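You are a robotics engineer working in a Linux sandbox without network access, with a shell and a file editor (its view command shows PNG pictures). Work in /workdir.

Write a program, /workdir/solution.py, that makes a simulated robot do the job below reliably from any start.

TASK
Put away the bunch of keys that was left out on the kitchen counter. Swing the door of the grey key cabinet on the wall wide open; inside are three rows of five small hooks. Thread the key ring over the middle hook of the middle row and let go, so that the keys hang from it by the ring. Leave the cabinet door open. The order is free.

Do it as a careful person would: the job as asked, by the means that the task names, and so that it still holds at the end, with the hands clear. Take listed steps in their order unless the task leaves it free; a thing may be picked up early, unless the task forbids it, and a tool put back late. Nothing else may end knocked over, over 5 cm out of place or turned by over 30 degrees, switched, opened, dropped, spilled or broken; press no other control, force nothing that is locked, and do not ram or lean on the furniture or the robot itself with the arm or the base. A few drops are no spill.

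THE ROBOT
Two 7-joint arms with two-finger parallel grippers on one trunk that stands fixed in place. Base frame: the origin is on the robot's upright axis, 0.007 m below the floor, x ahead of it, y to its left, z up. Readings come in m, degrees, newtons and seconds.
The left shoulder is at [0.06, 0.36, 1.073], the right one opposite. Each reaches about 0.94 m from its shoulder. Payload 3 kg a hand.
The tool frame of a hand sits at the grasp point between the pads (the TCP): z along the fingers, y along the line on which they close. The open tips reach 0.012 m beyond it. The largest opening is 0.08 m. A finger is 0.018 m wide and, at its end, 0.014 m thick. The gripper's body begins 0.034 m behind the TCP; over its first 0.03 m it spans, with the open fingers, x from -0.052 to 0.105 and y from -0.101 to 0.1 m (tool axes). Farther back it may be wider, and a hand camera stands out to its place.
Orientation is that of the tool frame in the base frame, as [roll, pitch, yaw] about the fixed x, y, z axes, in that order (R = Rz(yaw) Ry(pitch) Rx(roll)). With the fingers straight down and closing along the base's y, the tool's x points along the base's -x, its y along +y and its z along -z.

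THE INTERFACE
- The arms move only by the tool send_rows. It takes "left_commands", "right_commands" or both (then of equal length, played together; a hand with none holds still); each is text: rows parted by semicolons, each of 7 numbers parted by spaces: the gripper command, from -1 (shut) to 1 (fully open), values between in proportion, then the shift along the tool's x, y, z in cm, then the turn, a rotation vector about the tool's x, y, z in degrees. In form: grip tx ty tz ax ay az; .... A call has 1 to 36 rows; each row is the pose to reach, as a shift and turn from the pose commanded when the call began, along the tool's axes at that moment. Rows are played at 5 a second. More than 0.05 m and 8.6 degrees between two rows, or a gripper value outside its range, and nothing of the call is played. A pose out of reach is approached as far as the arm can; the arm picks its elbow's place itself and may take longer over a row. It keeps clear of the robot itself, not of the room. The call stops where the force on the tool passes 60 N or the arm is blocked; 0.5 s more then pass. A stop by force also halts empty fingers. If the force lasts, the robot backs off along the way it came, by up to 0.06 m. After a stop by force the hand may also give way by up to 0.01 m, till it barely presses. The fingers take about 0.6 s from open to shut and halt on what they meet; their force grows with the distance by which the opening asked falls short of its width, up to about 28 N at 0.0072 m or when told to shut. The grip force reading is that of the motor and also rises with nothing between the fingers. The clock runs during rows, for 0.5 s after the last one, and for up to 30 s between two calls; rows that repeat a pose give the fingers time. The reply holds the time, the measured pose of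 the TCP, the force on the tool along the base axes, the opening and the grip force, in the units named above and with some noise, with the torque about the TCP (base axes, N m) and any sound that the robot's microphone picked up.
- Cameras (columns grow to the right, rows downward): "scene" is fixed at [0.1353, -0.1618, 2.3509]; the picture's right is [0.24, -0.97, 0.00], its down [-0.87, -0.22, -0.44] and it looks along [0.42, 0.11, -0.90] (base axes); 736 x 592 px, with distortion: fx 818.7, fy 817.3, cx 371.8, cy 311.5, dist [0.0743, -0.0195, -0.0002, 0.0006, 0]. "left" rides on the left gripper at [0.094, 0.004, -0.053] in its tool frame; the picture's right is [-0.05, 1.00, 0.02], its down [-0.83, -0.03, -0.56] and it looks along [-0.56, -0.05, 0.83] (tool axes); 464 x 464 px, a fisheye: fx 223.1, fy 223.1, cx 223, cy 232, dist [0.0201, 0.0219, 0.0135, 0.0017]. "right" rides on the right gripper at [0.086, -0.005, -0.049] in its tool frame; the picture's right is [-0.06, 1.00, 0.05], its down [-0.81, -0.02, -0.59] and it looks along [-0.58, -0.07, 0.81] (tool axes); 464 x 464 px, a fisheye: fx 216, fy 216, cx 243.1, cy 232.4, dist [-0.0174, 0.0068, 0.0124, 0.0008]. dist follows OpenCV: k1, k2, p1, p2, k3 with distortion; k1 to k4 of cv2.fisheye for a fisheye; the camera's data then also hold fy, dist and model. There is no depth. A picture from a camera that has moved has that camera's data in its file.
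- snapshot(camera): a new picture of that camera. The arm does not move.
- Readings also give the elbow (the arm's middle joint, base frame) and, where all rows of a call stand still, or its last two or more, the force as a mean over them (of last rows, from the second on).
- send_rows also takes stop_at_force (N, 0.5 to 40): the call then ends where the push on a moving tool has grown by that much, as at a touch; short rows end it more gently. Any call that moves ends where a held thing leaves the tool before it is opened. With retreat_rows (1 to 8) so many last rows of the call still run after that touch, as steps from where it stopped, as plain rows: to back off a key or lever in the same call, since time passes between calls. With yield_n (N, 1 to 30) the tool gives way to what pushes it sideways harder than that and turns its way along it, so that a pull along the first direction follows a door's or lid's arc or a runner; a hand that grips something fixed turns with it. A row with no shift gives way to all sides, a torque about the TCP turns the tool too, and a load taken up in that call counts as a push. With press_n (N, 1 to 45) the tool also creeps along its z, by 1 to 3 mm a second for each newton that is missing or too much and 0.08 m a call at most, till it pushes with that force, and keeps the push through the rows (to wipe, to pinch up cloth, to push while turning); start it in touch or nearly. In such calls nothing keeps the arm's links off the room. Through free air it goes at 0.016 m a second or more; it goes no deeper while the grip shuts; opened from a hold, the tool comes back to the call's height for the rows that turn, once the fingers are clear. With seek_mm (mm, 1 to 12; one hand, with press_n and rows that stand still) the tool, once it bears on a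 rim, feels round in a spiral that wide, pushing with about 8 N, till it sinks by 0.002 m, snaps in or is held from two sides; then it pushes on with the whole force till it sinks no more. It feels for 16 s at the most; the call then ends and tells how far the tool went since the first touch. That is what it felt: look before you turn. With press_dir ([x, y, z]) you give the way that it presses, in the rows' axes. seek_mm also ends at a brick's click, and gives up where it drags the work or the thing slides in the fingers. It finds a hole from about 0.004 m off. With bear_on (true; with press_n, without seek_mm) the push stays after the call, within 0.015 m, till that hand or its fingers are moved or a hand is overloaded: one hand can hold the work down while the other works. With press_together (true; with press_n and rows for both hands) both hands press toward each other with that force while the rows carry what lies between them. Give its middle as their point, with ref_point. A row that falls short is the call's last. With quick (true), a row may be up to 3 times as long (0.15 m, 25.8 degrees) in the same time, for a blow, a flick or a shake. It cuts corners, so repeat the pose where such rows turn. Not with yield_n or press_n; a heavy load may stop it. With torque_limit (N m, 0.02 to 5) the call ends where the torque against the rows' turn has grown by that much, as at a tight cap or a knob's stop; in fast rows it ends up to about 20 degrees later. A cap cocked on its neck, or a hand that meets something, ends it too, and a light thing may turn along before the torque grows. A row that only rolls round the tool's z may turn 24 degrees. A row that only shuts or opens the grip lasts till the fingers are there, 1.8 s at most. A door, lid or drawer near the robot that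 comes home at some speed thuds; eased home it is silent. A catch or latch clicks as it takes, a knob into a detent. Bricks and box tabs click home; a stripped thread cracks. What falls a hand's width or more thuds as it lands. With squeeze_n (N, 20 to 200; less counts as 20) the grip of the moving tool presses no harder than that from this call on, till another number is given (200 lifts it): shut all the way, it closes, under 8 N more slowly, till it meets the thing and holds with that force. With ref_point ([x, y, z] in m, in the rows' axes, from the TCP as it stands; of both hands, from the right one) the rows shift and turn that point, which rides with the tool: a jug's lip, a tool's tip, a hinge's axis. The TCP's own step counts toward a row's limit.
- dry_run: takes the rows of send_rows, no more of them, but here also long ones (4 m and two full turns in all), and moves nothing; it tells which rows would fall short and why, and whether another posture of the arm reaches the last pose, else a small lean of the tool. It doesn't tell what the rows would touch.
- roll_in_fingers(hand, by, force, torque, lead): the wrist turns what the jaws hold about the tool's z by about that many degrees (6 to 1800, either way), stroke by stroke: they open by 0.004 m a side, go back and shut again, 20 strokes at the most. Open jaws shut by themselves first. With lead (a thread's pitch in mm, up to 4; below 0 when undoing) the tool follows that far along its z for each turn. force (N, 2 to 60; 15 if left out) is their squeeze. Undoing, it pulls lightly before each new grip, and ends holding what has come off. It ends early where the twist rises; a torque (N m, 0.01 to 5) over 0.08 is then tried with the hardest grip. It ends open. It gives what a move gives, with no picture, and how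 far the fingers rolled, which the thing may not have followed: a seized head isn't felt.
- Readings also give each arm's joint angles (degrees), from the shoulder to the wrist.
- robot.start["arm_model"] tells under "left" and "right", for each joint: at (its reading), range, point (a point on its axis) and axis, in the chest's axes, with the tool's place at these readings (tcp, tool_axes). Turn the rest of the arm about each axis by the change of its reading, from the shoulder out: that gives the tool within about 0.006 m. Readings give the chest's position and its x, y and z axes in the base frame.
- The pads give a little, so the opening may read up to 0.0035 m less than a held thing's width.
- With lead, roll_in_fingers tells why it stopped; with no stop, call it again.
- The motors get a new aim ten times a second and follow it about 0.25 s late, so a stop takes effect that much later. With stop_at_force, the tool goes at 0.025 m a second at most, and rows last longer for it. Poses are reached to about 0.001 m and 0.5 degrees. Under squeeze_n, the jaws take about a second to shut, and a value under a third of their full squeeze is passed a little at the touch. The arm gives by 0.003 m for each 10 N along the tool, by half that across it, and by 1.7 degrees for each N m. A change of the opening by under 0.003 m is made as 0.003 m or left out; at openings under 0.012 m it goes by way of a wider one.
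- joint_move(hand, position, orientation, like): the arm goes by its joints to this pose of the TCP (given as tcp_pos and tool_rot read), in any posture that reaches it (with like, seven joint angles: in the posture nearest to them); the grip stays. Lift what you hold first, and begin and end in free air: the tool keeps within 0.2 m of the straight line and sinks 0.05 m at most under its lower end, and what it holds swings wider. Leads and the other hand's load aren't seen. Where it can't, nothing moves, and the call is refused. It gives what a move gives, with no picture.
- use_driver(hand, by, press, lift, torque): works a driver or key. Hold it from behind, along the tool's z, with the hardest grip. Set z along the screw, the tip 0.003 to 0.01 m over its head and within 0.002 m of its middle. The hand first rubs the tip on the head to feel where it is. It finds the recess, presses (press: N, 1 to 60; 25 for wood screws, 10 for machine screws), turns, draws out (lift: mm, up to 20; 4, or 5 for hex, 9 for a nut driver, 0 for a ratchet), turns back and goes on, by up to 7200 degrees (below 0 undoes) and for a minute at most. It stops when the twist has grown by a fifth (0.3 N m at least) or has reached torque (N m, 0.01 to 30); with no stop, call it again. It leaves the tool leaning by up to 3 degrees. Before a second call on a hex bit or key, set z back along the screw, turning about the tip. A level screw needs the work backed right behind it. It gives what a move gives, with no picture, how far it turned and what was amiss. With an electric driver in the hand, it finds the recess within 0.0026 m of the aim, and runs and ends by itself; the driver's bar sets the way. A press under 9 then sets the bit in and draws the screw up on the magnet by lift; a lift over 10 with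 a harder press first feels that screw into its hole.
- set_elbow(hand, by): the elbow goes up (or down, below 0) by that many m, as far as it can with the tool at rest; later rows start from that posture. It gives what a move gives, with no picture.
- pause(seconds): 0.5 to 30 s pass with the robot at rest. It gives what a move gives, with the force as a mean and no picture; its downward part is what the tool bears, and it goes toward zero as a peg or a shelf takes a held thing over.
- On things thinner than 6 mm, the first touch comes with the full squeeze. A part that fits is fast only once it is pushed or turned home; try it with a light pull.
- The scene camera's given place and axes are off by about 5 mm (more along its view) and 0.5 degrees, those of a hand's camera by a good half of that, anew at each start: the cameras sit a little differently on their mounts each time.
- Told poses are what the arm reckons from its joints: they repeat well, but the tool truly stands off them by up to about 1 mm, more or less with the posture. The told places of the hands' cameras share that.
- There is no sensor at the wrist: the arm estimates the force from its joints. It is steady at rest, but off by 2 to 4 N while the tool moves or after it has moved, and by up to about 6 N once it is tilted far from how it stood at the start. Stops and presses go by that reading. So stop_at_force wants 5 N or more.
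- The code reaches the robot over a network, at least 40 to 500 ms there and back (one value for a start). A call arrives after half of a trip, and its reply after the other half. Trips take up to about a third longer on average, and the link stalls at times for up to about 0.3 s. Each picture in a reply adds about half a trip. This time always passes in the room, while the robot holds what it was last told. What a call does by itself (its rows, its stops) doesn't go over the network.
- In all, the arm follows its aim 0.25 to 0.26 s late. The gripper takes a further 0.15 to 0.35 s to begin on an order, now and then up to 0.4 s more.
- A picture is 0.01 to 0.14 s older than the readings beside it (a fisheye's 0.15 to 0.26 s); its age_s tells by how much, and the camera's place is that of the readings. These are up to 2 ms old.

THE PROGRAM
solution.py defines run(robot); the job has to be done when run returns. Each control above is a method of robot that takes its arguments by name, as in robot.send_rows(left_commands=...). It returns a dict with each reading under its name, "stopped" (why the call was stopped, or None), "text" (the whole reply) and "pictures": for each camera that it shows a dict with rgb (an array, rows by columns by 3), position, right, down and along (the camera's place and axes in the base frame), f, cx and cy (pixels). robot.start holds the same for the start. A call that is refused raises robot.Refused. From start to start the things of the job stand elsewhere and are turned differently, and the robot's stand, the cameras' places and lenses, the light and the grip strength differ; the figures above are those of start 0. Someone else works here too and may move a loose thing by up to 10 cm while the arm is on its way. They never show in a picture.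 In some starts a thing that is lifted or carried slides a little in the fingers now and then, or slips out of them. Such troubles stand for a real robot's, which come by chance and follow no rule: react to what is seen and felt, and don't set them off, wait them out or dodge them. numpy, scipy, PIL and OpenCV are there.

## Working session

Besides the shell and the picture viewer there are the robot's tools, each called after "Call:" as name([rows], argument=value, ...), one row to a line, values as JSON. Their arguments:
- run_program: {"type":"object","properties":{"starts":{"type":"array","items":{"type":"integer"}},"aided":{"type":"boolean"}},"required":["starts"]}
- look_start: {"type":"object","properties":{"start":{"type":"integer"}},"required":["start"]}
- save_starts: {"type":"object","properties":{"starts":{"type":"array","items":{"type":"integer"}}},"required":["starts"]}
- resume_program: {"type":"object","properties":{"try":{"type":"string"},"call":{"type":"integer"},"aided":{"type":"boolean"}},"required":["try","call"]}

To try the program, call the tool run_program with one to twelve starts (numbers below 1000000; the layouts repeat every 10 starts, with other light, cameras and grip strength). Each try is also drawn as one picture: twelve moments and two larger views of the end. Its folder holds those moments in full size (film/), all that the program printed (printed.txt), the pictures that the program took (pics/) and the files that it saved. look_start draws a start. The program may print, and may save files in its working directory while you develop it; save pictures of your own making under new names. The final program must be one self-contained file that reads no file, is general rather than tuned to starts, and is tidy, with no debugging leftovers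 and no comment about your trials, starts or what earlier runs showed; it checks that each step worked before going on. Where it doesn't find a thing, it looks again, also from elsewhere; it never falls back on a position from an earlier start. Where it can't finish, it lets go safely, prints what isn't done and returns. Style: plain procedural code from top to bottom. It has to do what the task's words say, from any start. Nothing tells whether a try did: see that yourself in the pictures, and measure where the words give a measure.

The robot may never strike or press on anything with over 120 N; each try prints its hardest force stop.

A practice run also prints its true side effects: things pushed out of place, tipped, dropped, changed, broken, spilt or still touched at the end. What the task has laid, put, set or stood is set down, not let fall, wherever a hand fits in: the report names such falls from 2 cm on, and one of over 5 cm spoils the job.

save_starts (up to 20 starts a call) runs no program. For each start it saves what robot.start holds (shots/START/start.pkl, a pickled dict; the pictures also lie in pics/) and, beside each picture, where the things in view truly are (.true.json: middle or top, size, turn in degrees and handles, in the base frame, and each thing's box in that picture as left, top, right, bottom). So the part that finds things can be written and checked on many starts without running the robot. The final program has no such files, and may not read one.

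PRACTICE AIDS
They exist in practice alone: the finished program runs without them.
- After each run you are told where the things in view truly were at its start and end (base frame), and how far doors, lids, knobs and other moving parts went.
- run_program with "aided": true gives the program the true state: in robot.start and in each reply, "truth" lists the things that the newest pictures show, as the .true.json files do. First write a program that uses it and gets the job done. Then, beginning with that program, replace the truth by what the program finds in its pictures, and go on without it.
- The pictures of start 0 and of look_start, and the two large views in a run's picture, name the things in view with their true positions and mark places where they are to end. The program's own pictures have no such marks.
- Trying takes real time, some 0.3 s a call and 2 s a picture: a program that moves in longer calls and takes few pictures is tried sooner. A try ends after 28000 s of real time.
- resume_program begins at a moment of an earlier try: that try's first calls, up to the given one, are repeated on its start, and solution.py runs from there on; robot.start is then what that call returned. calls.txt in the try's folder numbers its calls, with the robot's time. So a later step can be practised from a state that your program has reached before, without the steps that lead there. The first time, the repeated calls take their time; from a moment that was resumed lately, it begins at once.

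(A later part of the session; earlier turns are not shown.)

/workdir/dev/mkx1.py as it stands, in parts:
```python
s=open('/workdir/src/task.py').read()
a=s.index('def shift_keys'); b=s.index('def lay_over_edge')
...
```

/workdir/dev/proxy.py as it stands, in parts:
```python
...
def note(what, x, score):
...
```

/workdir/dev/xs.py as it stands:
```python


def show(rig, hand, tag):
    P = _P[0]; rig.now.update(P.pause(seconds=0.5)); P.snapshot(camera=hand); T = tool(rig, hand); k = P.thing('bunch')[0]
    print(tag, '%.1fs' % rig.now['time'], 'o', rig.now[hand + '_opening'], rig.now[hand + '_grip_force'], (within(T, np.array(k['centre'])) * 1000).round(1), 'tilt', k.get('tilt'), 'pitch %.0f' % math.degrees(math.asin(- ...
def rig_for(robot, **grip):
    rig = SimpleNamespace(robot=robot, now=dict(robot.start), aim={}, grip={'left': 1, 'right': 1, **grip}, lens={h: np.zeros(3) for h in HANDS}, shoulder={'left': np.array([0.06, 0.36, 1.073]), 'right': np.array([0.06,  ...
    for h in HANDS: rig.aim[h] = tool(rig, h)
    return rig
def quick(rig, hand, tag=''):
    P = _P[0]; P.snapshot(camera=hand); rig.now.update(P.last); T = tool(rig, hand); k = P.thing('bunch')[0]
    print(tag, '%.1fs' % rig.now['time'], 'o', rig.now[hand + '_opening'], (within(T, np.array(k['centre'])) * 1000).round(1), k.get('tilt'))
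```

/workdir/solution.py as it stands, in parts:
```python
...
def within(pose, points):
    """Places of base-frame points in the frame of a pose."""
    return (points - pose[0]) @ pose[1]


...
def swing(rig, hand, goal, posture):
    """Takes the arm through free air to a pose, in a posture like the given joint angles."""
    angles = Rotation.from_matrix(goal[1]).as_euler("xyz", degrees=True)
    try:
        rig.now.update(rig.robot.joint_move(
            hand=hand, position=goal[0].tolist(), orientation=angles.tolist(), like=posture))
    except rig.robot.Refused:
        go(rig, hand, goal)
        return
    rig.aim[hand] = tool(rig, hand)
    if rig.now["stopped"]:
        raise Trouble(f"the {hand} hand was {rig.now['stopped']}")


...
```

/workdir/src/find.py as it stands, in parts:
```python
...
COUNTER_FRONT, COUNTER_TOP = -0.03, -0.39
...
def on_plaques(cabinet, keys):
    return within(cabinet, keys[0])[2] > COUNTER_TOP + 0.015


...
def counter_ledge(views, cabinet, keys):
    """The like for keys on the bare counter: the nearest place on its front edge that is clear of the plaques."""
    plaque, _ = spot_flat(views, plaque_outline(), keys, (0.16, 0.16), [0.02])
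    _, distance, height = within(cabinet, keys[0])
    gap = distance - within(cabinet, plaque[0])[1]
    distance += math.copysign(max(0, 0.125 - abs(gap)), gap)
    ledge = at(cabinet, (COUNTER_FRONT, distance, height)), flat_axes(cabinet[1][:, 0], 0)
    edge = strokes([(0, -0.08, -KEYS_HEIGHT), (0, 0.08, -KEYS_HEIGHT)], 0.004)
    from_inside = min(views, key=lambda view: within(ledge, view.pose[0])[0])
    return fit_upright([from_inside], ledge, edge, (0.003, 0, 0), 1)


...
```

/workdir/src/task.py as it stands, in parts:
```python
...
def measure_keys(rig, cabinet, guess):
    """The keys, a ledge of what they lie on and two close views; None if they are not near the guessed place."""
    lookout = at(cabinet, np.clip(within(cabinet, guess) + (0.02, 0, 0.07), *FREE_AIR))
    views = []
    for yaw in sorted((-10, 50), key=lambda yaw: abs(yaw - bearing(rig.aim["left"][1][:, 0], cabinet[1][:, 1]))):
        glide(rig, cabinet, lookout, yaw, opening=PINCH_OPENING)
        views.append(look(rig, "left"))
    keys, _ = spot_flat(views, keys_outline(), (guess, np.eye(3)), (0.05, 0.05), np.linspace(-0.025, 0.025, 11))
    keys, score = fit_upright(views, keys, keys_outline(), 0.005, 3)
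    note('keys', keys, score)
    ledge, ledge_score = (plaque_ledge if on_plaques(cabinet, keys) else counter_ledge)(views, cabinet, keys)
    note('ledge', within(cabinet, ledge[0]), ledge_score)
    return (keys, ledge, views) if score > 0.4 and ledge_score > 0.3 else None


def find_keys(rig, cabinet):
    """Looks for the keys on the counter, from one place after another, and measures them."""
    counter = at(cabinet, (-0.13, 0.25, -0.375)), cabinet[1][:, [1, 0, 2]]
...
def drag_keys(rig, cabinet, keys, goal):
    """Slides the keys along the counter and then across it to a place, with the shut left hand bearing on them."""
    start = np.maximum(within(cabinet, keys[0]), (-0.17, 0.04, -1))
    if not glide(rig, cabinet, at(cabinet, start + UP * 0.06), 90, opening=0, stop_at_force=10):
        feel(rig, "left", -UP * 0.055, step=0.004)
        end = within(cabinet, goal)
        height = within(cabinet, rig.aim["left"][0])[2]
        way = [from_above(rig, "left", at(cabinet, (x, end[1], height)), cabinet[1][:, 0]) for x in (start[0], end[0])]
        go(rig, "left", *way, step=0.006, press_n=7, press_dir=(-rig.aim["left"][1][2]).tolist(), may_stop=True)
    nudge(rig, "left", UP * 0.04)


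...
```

```bash
cd /workdir && python - <<'EOF'
s=open('src/task.py').read()
s=s.replace('''    note('keys', keys, score)
    ledge, ledge_score = (plaque_ledge if on_plaques(cabinet, keys) else counter_ledge)(views, cabinet, keys)
    note('ledge', within(cabinet, ledge[0]), ledge_score)
    return (keys, ledge, views) if score > 0.4 and ledge_score > 0.3 else None
''','''    note('keys', keys, score)
    if score < 0.32 or np.linalg.norm(keys[0] - guess) > 0.04:
        return None
    find_ledge = plaque_ledge if on_plaques(cabinet, keys) else counter_ledge
    ledge, score = find_ledge(views, cabinet, keys)
    note('ledge', within(cabinet, ledge[0]), score)
    return (keys, ledge, views) if score > 0.3 else None
''')
s=s.replace('''    start = np.maximum(within(cabinet, keys[0]), (-0.17, 0.04, -1))
''','''    start = np.maximum(within(cabinet, keys[0]), (-0.17, 0.04, COUNTER_TOP))  # short of the microwave and the wall
''')
open('src/task.py','w').write(s)
s=open('src/find.py').read()
s=s.replace('''"""The like for keys on the bare counter: the nearest place on its front edge that is clear of the plaques."""''','''"""The ledge for keys on the bare counter: the nearest place on its front edge that is clear of the plaques."""''')
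open('src/find.py','w').write(s)
EOF
dev/mk final; rm -rf /tmp/src_058; cp -r src /tmp/src_058; awk 'length>120{print FILENAME": "FNR": "length}' solution.py; python - <<'EOF'
import ast,builtins
t=ast.parse(open('/workdir/solution.py').read())
loads={n.id for n in ast.walk(t) if isinstance(n,ast.Name) and isinstance(n.ctx,ast.Load)}
top=set()
for n in t.body:
    if isinstance(n,(ast.FunctionDef,ast.ClassDef)): top.add(n.name)
    elif isinstance(n,ast.Assign): top|={m.id for x in n.targets for m in ast.walk(x) if isinstance(m,ast.Name)}
    elif isinstance(n,(ast.Import,ast.ImportFrom)): top|={a.asname or a.name for a in n.names}
print('unused top',top-loads)
for f in t.body:
    if isinstance(f,ast.FunctionDef):
        L={n.id for n in ast.walk(f) if isinstance(n,ast.Name) and isinstance(n.ctx,ast.Load)}
        S={n.id for n in ast.walk(f) if isinstance(n,ast.Name) and isinstance(n.ctx,ast.Store)}|{n.arg for n in ast.walk(f) if isinstance(n,ast.arg)}|{n.name for n in ast.walk(f) if isinstance(n,ast.ExceptHandler) and n.name}
        if S-L-{'_'}: print(f.name,'unused',S-L)
        if L-S-top-set(dir(builtins)): print(f.name,'undefined',L-S-top-set(dir(builtins)))
EOF
```

```text
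912 solution.py
unused top {'run'}
```

Call:
run_program(starts=[100,101,102,103,104,105,106,107,108,109], aided=false)

```text
start 100: the program ran to its end; ended at 204 s after 117 calls; force stops 0; side effects: none; picture: runs/058_start100/film.png
truly, at the start (base frame, m): key cabinet door middle [0.709, -0.146, 1.307], turned to 18.2 degrees (shut 0.0, open 105.0); bunch of keys middle [0.748, 0.167, 0.945], turned 134.0 degrees; middle third key hook top [0.772, -0.218, 1.316], turned -136.0 degrees
truly, at the end (base frame, m): key cabinet door middle [0.757, 0.049, 1.307], turned to 102.3 degrees (shut 0.0, open 105.0); bunch of keys middle [0.773, -0.22, 1.284], turned 113.0 degrees; middle third key hook top [0.772, -0.218, 1.316], turned -136.0 degrees
truly, parts that move: key cabinet door turns from 0 (shut) to 105 (open) degrees: 18.2 at the start, 18.2 to 102.3 on the way, 102.3 at the end; microwave door turns from 0 (shut) to 100 (open) degrees: 0 at the start, 0 to 0 on the way, 0 at the end; microwave time dial turns from 0 (shut) to 330 (open) degrees: -0 at the start, -0 to -0 on the way, -0 at the end; microwave stop button slides from 0 (shut) to 2 (open) mm: -0 at the start, -0 to -0 on the way, -0 at the end; coffee machine switch turns from -7 (shut) to 7 (open) degrees: -7 at the start, -7 to -7 on the way, -7 at the end; microwave start button slides from 0 (shut) to 2 (open) mm: -0 at the start, -0 to -0 on the way, -0 at the end; microwave turntable turns from 0 (shut) to 90 (open) degrees: 0 at the start, 0 to 0 on the way, 0 at the end; right counter cupboard door turns from 0 (shut) to 94 (open) degrees: 0 at the start, 0 to 0 on the way, 0 at the end

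start 101: the program ran to its end; ended at 218 s after 107 calls; force stops 0; side effects: none; picture: runs/058_start101/film.png
truly, at the start (base frame, m): key cabinet door middle [0.707, -0.155, 1.297], turned to 0.0 degrees (shut 0.0, open 105.0); bunch of keys middle [0.669, 0.251, 0.935], turned 150.0 degrees; middle third key hook top [0.742, -0.189, 1.306], turned -136.0 degrees; microwave door middle [0.808, 0.309, 1.058], turned to 0.0 degrees (shut 0.0, open 100.0)
truly, at the end (base frame, m): key cabinet door middle [0.722, 0.078, 1.297], turned to 101.8 degrees (shut 0.0, open 105.0); bunch of keys middle [0.743, -0.19, 1.275], turned 107.0 degrees; middle third key hook top [0.742, -0.189, 1.306], turned -136.0 degrees
truly, parts that move: key cabinet door turns from 0 (shut) to 105 (open) degrees: 0 at the start, 0 to 101.8 on the way, 101.8 at the end; microwave door turns from 0 (shut) to 100 (open) degrees: 0 at the start, 0 to 0 on the way, 0 at the end; microwave time dial turns from 0 (shut) to 330 (open) degrees: -0 at the start, -0 to -0 on the way, -0 at the end; microwave stop button slides from 0 (shut) to 2 (open) mm: -0 at the start, -0 to -0 on the way, -0 at the end; microwave start button slides from 0 (shut) to 2 (open) mm: -0 at the start, -0 to -0 on the way, -0 at the end; coffee machine switch turns from -7 (shut) to 7 (open) degrees: -7 at the start, -7 to -7 on the way, -7 at the end; microwave turntable turns from 0 (shut) to 90 (open) degrees: 0 at the start, 0 to 0 on the way, 0 at the end; right counter cupboard door turns from 0 (shut) to 94 (open) degrees: 0 at the start, 0 to 0 on the way, 0 at the end

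start 102: the program ran to its end; ended at 148 s after 89 calls; force stops 0; side effects: none; picture: runs/058_start102/film.png
truly, at the start (base frame, m): key cabinet door middle [0.714, -0.059, 1.301], turned to 14.3 degrees (shut 0.0, open 105.0); bunch of keys middle [0.737, 0.274, 0.938], turned -38.0 degrees
truly, at the end (base frame, m): key cabinet door middle [0.745, 0.147, 1.301], turned to 102.1 degrees (shut 0.0, open 105.0); bunch of keys middle [0.776, -0.121, 1.278], turned 143.0 degrees; middle third key hook top [0.775, -0.119, 1.31], turned -133.0 degrees
truly, parts that move: key cabinet door turns from 0 (shut) to 105 (open) degrees: 14.3 at the start, 14.3 to 102.1 on the way, 102.1 at the end; microwave door turns from 0 (shut) to 100 (open) degrees: 0 at the start, 0 to 0 on the way, 0 at the end; microwave time dial turns from 0 (shut) to 330 (open) degrees: -0 at the start, -0 to -0 on the way, -0 at the end; microwave stop button slides from 0 (shut) to 2 (open) mm: -0 at the start, -0 to -0 on the way, -0 at the end; coffee machine switch turns from -7 (shut) to 7 (open) degrees: -7 at the start, -7 to -7 on the way, -7 at the end; microwave start button slides from 0 (shut) to 2 (open) mm: -0 at the start, -0 to -0 on the way, -0 at the end; microwave turntable turns from 0 (shut) to 90 (open) degrees: 0 at the start, 0 to 0 on the way, 0 at the end; right counter cupboard door turns from 0 (shut) to 94 (open) degrees: 0 at the start, 0 to 0 on the way, 0 at the end

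start 103: the program ran to its end; ended at 179 s after 89 calls; force stops 0; side effects: none; picture: runs/058_start103/film.png
truly, at the start (base frame, m): key cabinet door middle [0.699, -0.066, 1.294], turned to 19.4 degrees (shut 0.0, open 105.0); bunch of keys middle [0.659, 0.288, 0.931], turned -64.0 degrees
truly, at the end (base frame, m): key cabinet door middle [0.722, 0.131, 1.294], turned to 102.1 degrees (shut 0.0, open 105.0); bunch of keys middle [0.773, -0.134, 1.271], turned 144.0 degrees; middle third key hook top [0.772, -0.132, 1.303], turned -129.0 degrees
truly, parts that move: key cabinet door turns from 0 (shut) to 105 (open) degrees: 19.4 at the start, 19.4 to 102.1 on the way, 102.1 at the end; microwave door turns from 0 (shut) to 100 (open) degrees: 0 at the start, 0 to 0 on the way, 0 at the end; microwave time dial turns from 0 (shut) to 330 (open) degrees: -0 at the start, -0 to -0 on the way, -0 at the end; microwave stop button slides from 0 (shut) to 2 (open) mm: -0 at the start, -0 to -0 on the way, -0 at the end; coffee machine switch turns from -7 (shut) to 7 (open) degrees: -7 at the start, -7 to -7 on the way, -7 at the end; microwave start button slides from 0 (shut) to 2 (open) mm: -0 at the start, -0 to -0 on the way, -0 at the end; microwave turntable turns from 0 (shut) to 90 (open) degrees: 0 at the start, 0 to 0 on the way, 0 at the end; right counter cupboard door turns from 0 (shut) to 94 (open) degrees: 0 at the start, 0 to 0 on the way, 0 at the end

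start 104: the program ran to its end; ended at 143 s after 93 calls; force stops 0; side effects: house keys is still touched; picture: runs/058_start104/film.png
truly, at the start (base frame, m): key cabinet door middle [0.696, -0.281, 1.306], turned to 0.0 degrees (shut 0.0, open 105.0); bunch of keys middle [0.724, 0.113, 0.944], turned 124.0 degrees
truly, at the end (base frame, m): key cabinet door middle [0.696, -0.281, 1.306], turned to 0.0 degrees (shut 0.0, open 105.0); bunch of keys middle [0.353, -0.167, 1.371], turned -103.0 degrees
truly, parts that move: key cabinet door turns from 0 (shut) to 105 (open) degrees: 0 at the start, 0 to 0 on the way, 0 at the end; microwave door turns from 0 (shut) to 100 (open) degrees: 0 at the start, 0 to 0 on the way, 0 at the end; microwave time dial turns from 0 (shut) to 330 (open) degrees: -0 at the start, -0 to -0 on the way, -0 at the end; microwave stop button slides from 0 (shut) to 2 (open) mm: -0 at the start, -0 to -0 on the way, -0 at the end; coffee machine switch turns from -7 (shut) to 7 (open) degrees: -7 at the start, -7 to -7 on the way, -7 at the end; microwave turntable turns from 0 (shut) to 90 (open) degrees: 0 at the start, 0 to 0 on the way, 0 at the end; microwave start button slides from 0 (shut) to 2 (open) mm: -0 at the start, -0 to -0 on the way, -0 at the end; right counter cupboard door turns from 0 (shut) to 94 (open) degrees: 0 at the start, 0 to 0 on the way, 0 at the end
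Stopping: the right hand fell short of its goal.
The keys could not be set down: the right hand fell short of its goal.
Not done: the cabinet door is not seen wide open.
Not done: the keys do not hang on the middle hook.

start 105: the program ran to its end; ended at 169 s after 89 calls; force stops 0; side effects: none; picture: runs/058_start105/film.png
truly, at the start (base frame, m): key cabinet door middle [0.683, -0.109, 1.306], turned to 15.3 degrees (shut 0.0, open 105.0); bunch of keys middle [0.724, 0.248, 0.944], turned -34.0 degrees; middle third key hook top [0.739, -0.176, 1.315], turned -139.0 degrees
truly, at the end (base frame, m): key cabinet door middle [0.735, 0.091, 1.306], turned to 102.4 degrees (shut 0.0, open 105.0); bunch of keys middle [0.74, -0.178, 1.284], turned 126.0 degrees; middle third key hook top [0.739, -0.176, 1.315], turned -139.0 degrees
truly, parts that move: key cabinet door turns from 0 (shut) to 105 (open) degrees: 15.3 at the start, 15.3 to 102.4 on the way, 102.4 at the end; microwave door turns from 0 (shut) to 100 (open) degrees: 0 at the start, 0 to 0 on the way, 0 at the end; microwave time dial turns from 0 (shut) to 330 (open) degrees: -0 at the start, -0 to -0 on the way, -0 at the end; microwave stop button slides from 0 (shut) to 2 (open) mm: -0 at the start, -0 to -0 on the way, -0 at the end; microwave start button slides from 0 (shut) to 2 (open) mm: -0 at the start, -0 to -0 on the way, -0 at the end; coffee machine switch turns from -7 (shut) to 7 (open) degrees: -7 at the start, -7 to -7 on the way, -7 at the end; microwave turntable turns from 0 (shut) to 90 (open) degrees: 0 at the start, 0 to 0 on the way, 0 at the end; right counter cupboard door turns from 0 (shut) to 94 (open) degrees: 0 at the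 start, 0 to 0 on the way, 0 at the end

start 106: the program ran to its end; ended at 222 s after 107 calls; force stops 0; side effects: none; picture: runs/058_start106/film.png
truly, at the start (base frame, m): key cabinet door middle [0.662, -0.12, 1.291], turned to 16.6 degrees (shut 0.0, open 105.0); bunch of keys middle [0.696, 0.243, 0.928], turned 130.0 degrees
truly, at the end (base frame, m): key cabinet door middle [0.712, 0.076, 1.291], turned to 101.5 degrees (shut 0.0, open 105.0); bunch of keys middle [0.721, -0.191, 1.268], turned 90.0 degrees; middle third key hook top [0.72, -0.19, 1.299], turned -138.0 degrees
truly, parts that move: key cabinet door turns from 0 (shut) to 105 (open) degrees: 16.6 at the start, 16.6 to 101.5 on the way, 101.5 at the end; microwave door turns from 0 (shut) to 100 (open) degrees: 0 at the start, 0 to 0 on the way, 0 at the end; microwave time dial turns from 0 (shut) to 330 (open) degrees: -0 at the start, -0 to -0 on the way, -0 at the end; microwave stop button slides from 0 (shut) to 2 (open) mm: -0 at the start, -0 to -0 on the way, -0 at the end; coffee machine switch turns from -7 (shut) to 7 (open) degrees: -7 at the start, -7 to -7 on the way, -7 at the end; microwave start button slides from 0 (shut) to 2 (open) mm: -0 at the start, -0 to -0 on the way, -0 at the end; microwave turntable turns from 0 (shut) to 90 (open) degrees: 0 at the start, 0 to 0 on the way, 0 at the end; right counter cupboard door turns from 0 (shut) to 94 (open) degrees: 0 at the start, 0 to 0 on the way, 0 at the end

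start 107: the program ran to its end; ended at 218 s after 107 calls; force stops 0; side effects: none; picture: runs/058_start107/film.png
truly, at the start (base frame, m): key cabinet door middle [0.695, -0.189, 1.305], turned to 0.0 degrees (shut 0.0, open 105.0); bunch of keys middle [0.767, 0.076, 0.943], turned 134.0 degrees
truly, at the end (base frame, m): key cabinet door middle [0.706, 0.045, 1.305], turned to 102.4 degrees (shut 0.0, open 105.0); bunch of keys middle [0.731, -0.224, 1.283], turned 119.0 degrees; middle third key hook top [0.73, -0.222, 1.314], turned -134.0 degrees
truly, parts that move: key cabinet door turns from 0 (shut) to 105 (open) degrees: 0 at the start, 0 to 102.4 on the way, 102.4 at the end; microwave door turns from 0 (shut) to 100 (open) degrees: 0 at the start, 0 to 0 on the way, 0 at the end; microwave time dial turns from 0 (shut) to 330 (open) degrees: -0 at the start, -0 to -0 on the way, -0 at the end; microwave stop button slides from 0 (shut) to 2 (open) mm: -0 at the start, -0 to -0 on the way, -0 at the end; microwave start button slides from 0 (shut) to 2 (open) mm: -0 at the start, -0 to -0 on the way, -0 at the end; coffee machine switch turns from -7 (shut) to 7 (open) degrees: -7 at the start, -7 to -7 on the way, -7 at the end; microwave turntable turns from 0 (shut) to 90 (open) degrees: 0 at the start, 0 to 0 on the way, 0 at the end; right counter cupboard door turns from 0 (shut) to 94 (open) degrees: 0 at the start, 0 to 0 on the way, 0 at the end

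start 108: the program ran to its end; ended at 181 s after 107 calls; force stops 0; side effects: none; picture: runs/058_start108/film.png
truly, at the start (base frame, m): key cabinet door middle [0.627, 0.384, 1.307], turned to 18.4 degrees (shut 0.0, open 105.0); bunch of keys middle [0.534, 0.64, 0.945], turned -174.0 degrees
truly, at the end (base frame, m): key cabinet door middle [0.526, 0.558, 1.307], turned to 102.2 degrees (shut 0.0, open 105.0); bunch of keys middle [0.724, 0.375, 1.285], turned 175.0 degrees; middle third key hook top [0.722, 0.376, 1.316], turned -92.0 degrees
truly, parts that move: key cabinet door turns from 0 (shut) to 105 (open) degrees: 18.4 at the start, 18.4 to 102.2 on the way, 102.2 at the end; microwave door turns from 0 (shut) to 100 (open) degrees: 0 at the start, 0 to 0 on the way, 0 at the end; microwave time dial turns from 0 (shut) to 330 (open) degrees: -0 at the start, -0 to -0 on the way, -0 at the end; microwave stop button slides from 0 (shut) to 2 (open) mm: -0 at the start, -0 to -0 on the way, -0 at the end; coffee machine switch turns from -7 (shut) to 7 (open) degrees: -7 at the start, -7 to -7 on the way, -7 at the end; microwave start button slides from 0 (shut) to 2 (open) mm: -0 at the start, -0 to -0 on the way, -0 at the end; microwave turntable turns from 0 (shut) to 90 (open) degrees: 0 at the start, 0 to 0 on the way, 0 at the end; right counter cupboard door turns from 0 (shut) to 94 (open) degrees: 0 at the start, 0 to 0 on the way, 0 at the end

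start 109: the program ran to its end; ended at 343 s after 194 calls; force stops 0; side effects: none; picture: runs/058_start109/film.png
truly, at the start (base frame, m): key cabinet door middle [0.706, -0.167, 1.307], turned to 20.4 degrees (shut 0.0, open 105.0); bunch of keys middle [0.818, 0.086, 0.945], turned 118.0 degrees
truly, at the end (base frame, m): key cabinet door middle [0.765, 0.02, 1.307], turned to 102.2 degrees (shut 0.0, open 105.0); bunch of keys middle [0.768, -0.249, 1.284], turned 117.0 degrees; middle third key hook top [0.768, -0.247, 1.316], turned -139.0 degrees
truly, parts that move: key cabinet door turns from 0 (shut) to 105 (open) degrees: 20.4 at the start, 20.4 to 102.2 on the way, 102.2 at the end; microwave door turns from 0 (shut) to 100 (open) degrees: 0 at the start, 0 to 0 on the way, 0 at the end; microwave time dial turns from 0 (shut) to 330 (open) degrees: -0 at the start, -0 to -0 on the way, -0 at the end; microwave stop button slides from 0 (shut) to 2 (open) mm: -0 at the start, -0 to -0 on the way, -0 at the end; coffee machine switch turns from -7 (shut) to 7 (open) degrees: -7 at the start, -7 to -7 on the way, -7 at the end; microwave start button slides from 0 (shut) to 2 (open) mm: -0 at the start, -0 to -0 on the way, -0 at the end; microwave turntable turns from 0 (shut) to 90 (open) degrees: 0 at the start, 0 to 0 on the way, 0 at the end; right counter cupboard door turns from 0 (shut) to 94 (open) degrees: 0 at the start, 0 to 0 on the way, 0 at the end
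```

```bash
cd /workdir && cp solution.py /tmp/solution_058.py; sed -n '52,93p' runs/058_start104/calls.txt | awk '{printf "%s:%s:%s ", $1,$2,substr($4,1,4)}'; echo; for r in 040_start29 042_start40 042_start44 042_start49 044_start59 057_start84; do echo $r; dev/ql $r "(fetch_keys|turn_ring_up) right" 130 | sed -E 's/ t [0-9.]+ o [0-9. ]+//' | head -7 | tr '\n' ';' | sed 's/fetch_keys right//g; s/turn_ring_up right/T/g; s/joint_move/J/g'; echo; done; cat > dev/x2.py <<'EOF'
def run(robot):
    print([l for l in robot.start['text'].split('\n') if 'left' not in l[:5] and 'chest' not in l])
EOF
dev/mk dev/xs.py dev/x2.py
```

```text
52:90.3:send 53:92.2:join 54:94.5:send 55:97.1:join 56:99.0:send 57:100.1:paus 58:100.2:snap 59:101.7:send 60:102.8:paus 61:102.9:snap 62:104.5:send 63:107.5:send 64:110.1:send 65:111.1:send 66:112.9:send 67:116.6:send 68:117.7:paus 69:117.8:snap 70:123.3:send 71:124.2:send 72:125.0:send 73:125.8:send 74:126.7:send 75:127.5:send 76:128.3:send 77:129.1:send 78:130.0:send 79:130.8:send 80:131.6:send 81:132.5:send 82:133.3:send 83:134.1:send 84:134.9:send 85:135.8:send 86:136.7:send 87:137.5:send 88:138.3:send 89:139.2:send 90:140.0:send 91:140.8:send 92:141.6:send 93:142.5:send 
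040_start29
50 q [15,-47,17,115,16,90,-8]  ;51 J q [63,24,-24,86,11,57,-3]  ;64 Tq [40,63,-19,44,18,53,1]  ;65 Tq [11,54,38,77,21,-24,-48]  ;68 q [-21,-77,4,150,-33,39,36]  ;69 q [-27,-75,4,149,-35,38,39]  ;
042_start40
54 q [44,-43,5,116,2,87,5]  ;55 J q [65,25,-23,85,11,57,-3]  ;69 Tq [45,62,-16,42,16,60,-5]  ;70 Tq [33,48,13,82,19,-26,-24]  ;73 q [-38,-76,10,151,-14,32,25]  ;
042_start44
54 q [18,-55,13,120,14,94,-7]  ;55 J q [65,13,-26,102,7,51,-1]  ;66 Tq [43,59,-16,44,15,78,-21]  ;67 Tq [48,38,-12,101,8,-33,3]  ;70 q [-57,-82,9,153,12,33,-2]  ;
042_start49
54 q [19,-46,17,115,15,90,-6]  ;55 J q [63,24,-23,87,10,56,-3]  ;69 Tq [42,63,-23,45,21,53,0]  ;70 Tq [14,53,33,78,20,-24,-43]  ;73 q [-30,-80,8,152,-19,37,27]  ;74 q [-36,-78,8,151,-21,36,29]  ;
044_start59
80 q [42,-43,6,116,2,87,7]  ;81 J q [62,25,-23,85,10,57,-2]  ;95 Tq [40,64,-21,43,20,53,-2]  ;96 Tq [14,54,32,76,19,-23,-42]  ;99 q [-32,-80,9,151,-17,37,26]  ;100 q [-38,-78,10,151,-19,35,28]  ;
057_start84
54 q [20,-55,13,120,14,94,-5]  ;55 J q [57,12,-16,103,3,50,2]  ;66 Tq [41,58,-12,46,11,76,-22]  ;67 Tq [57,40,-26,102,1,-33,16]  ;70 Tq [32,57,10,44,-8,78,-16]  ;75 q [33,63,9,26,-8,91,-17]   (row 4: the arm is stretched; short by 0.011 m and 0.0 degrees;76 q [33,63,9,26,-8,91,-17]   (row 1: the arm is stretched; short by 0.009 m and 0.0 degrees;
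1007 solution.py
```

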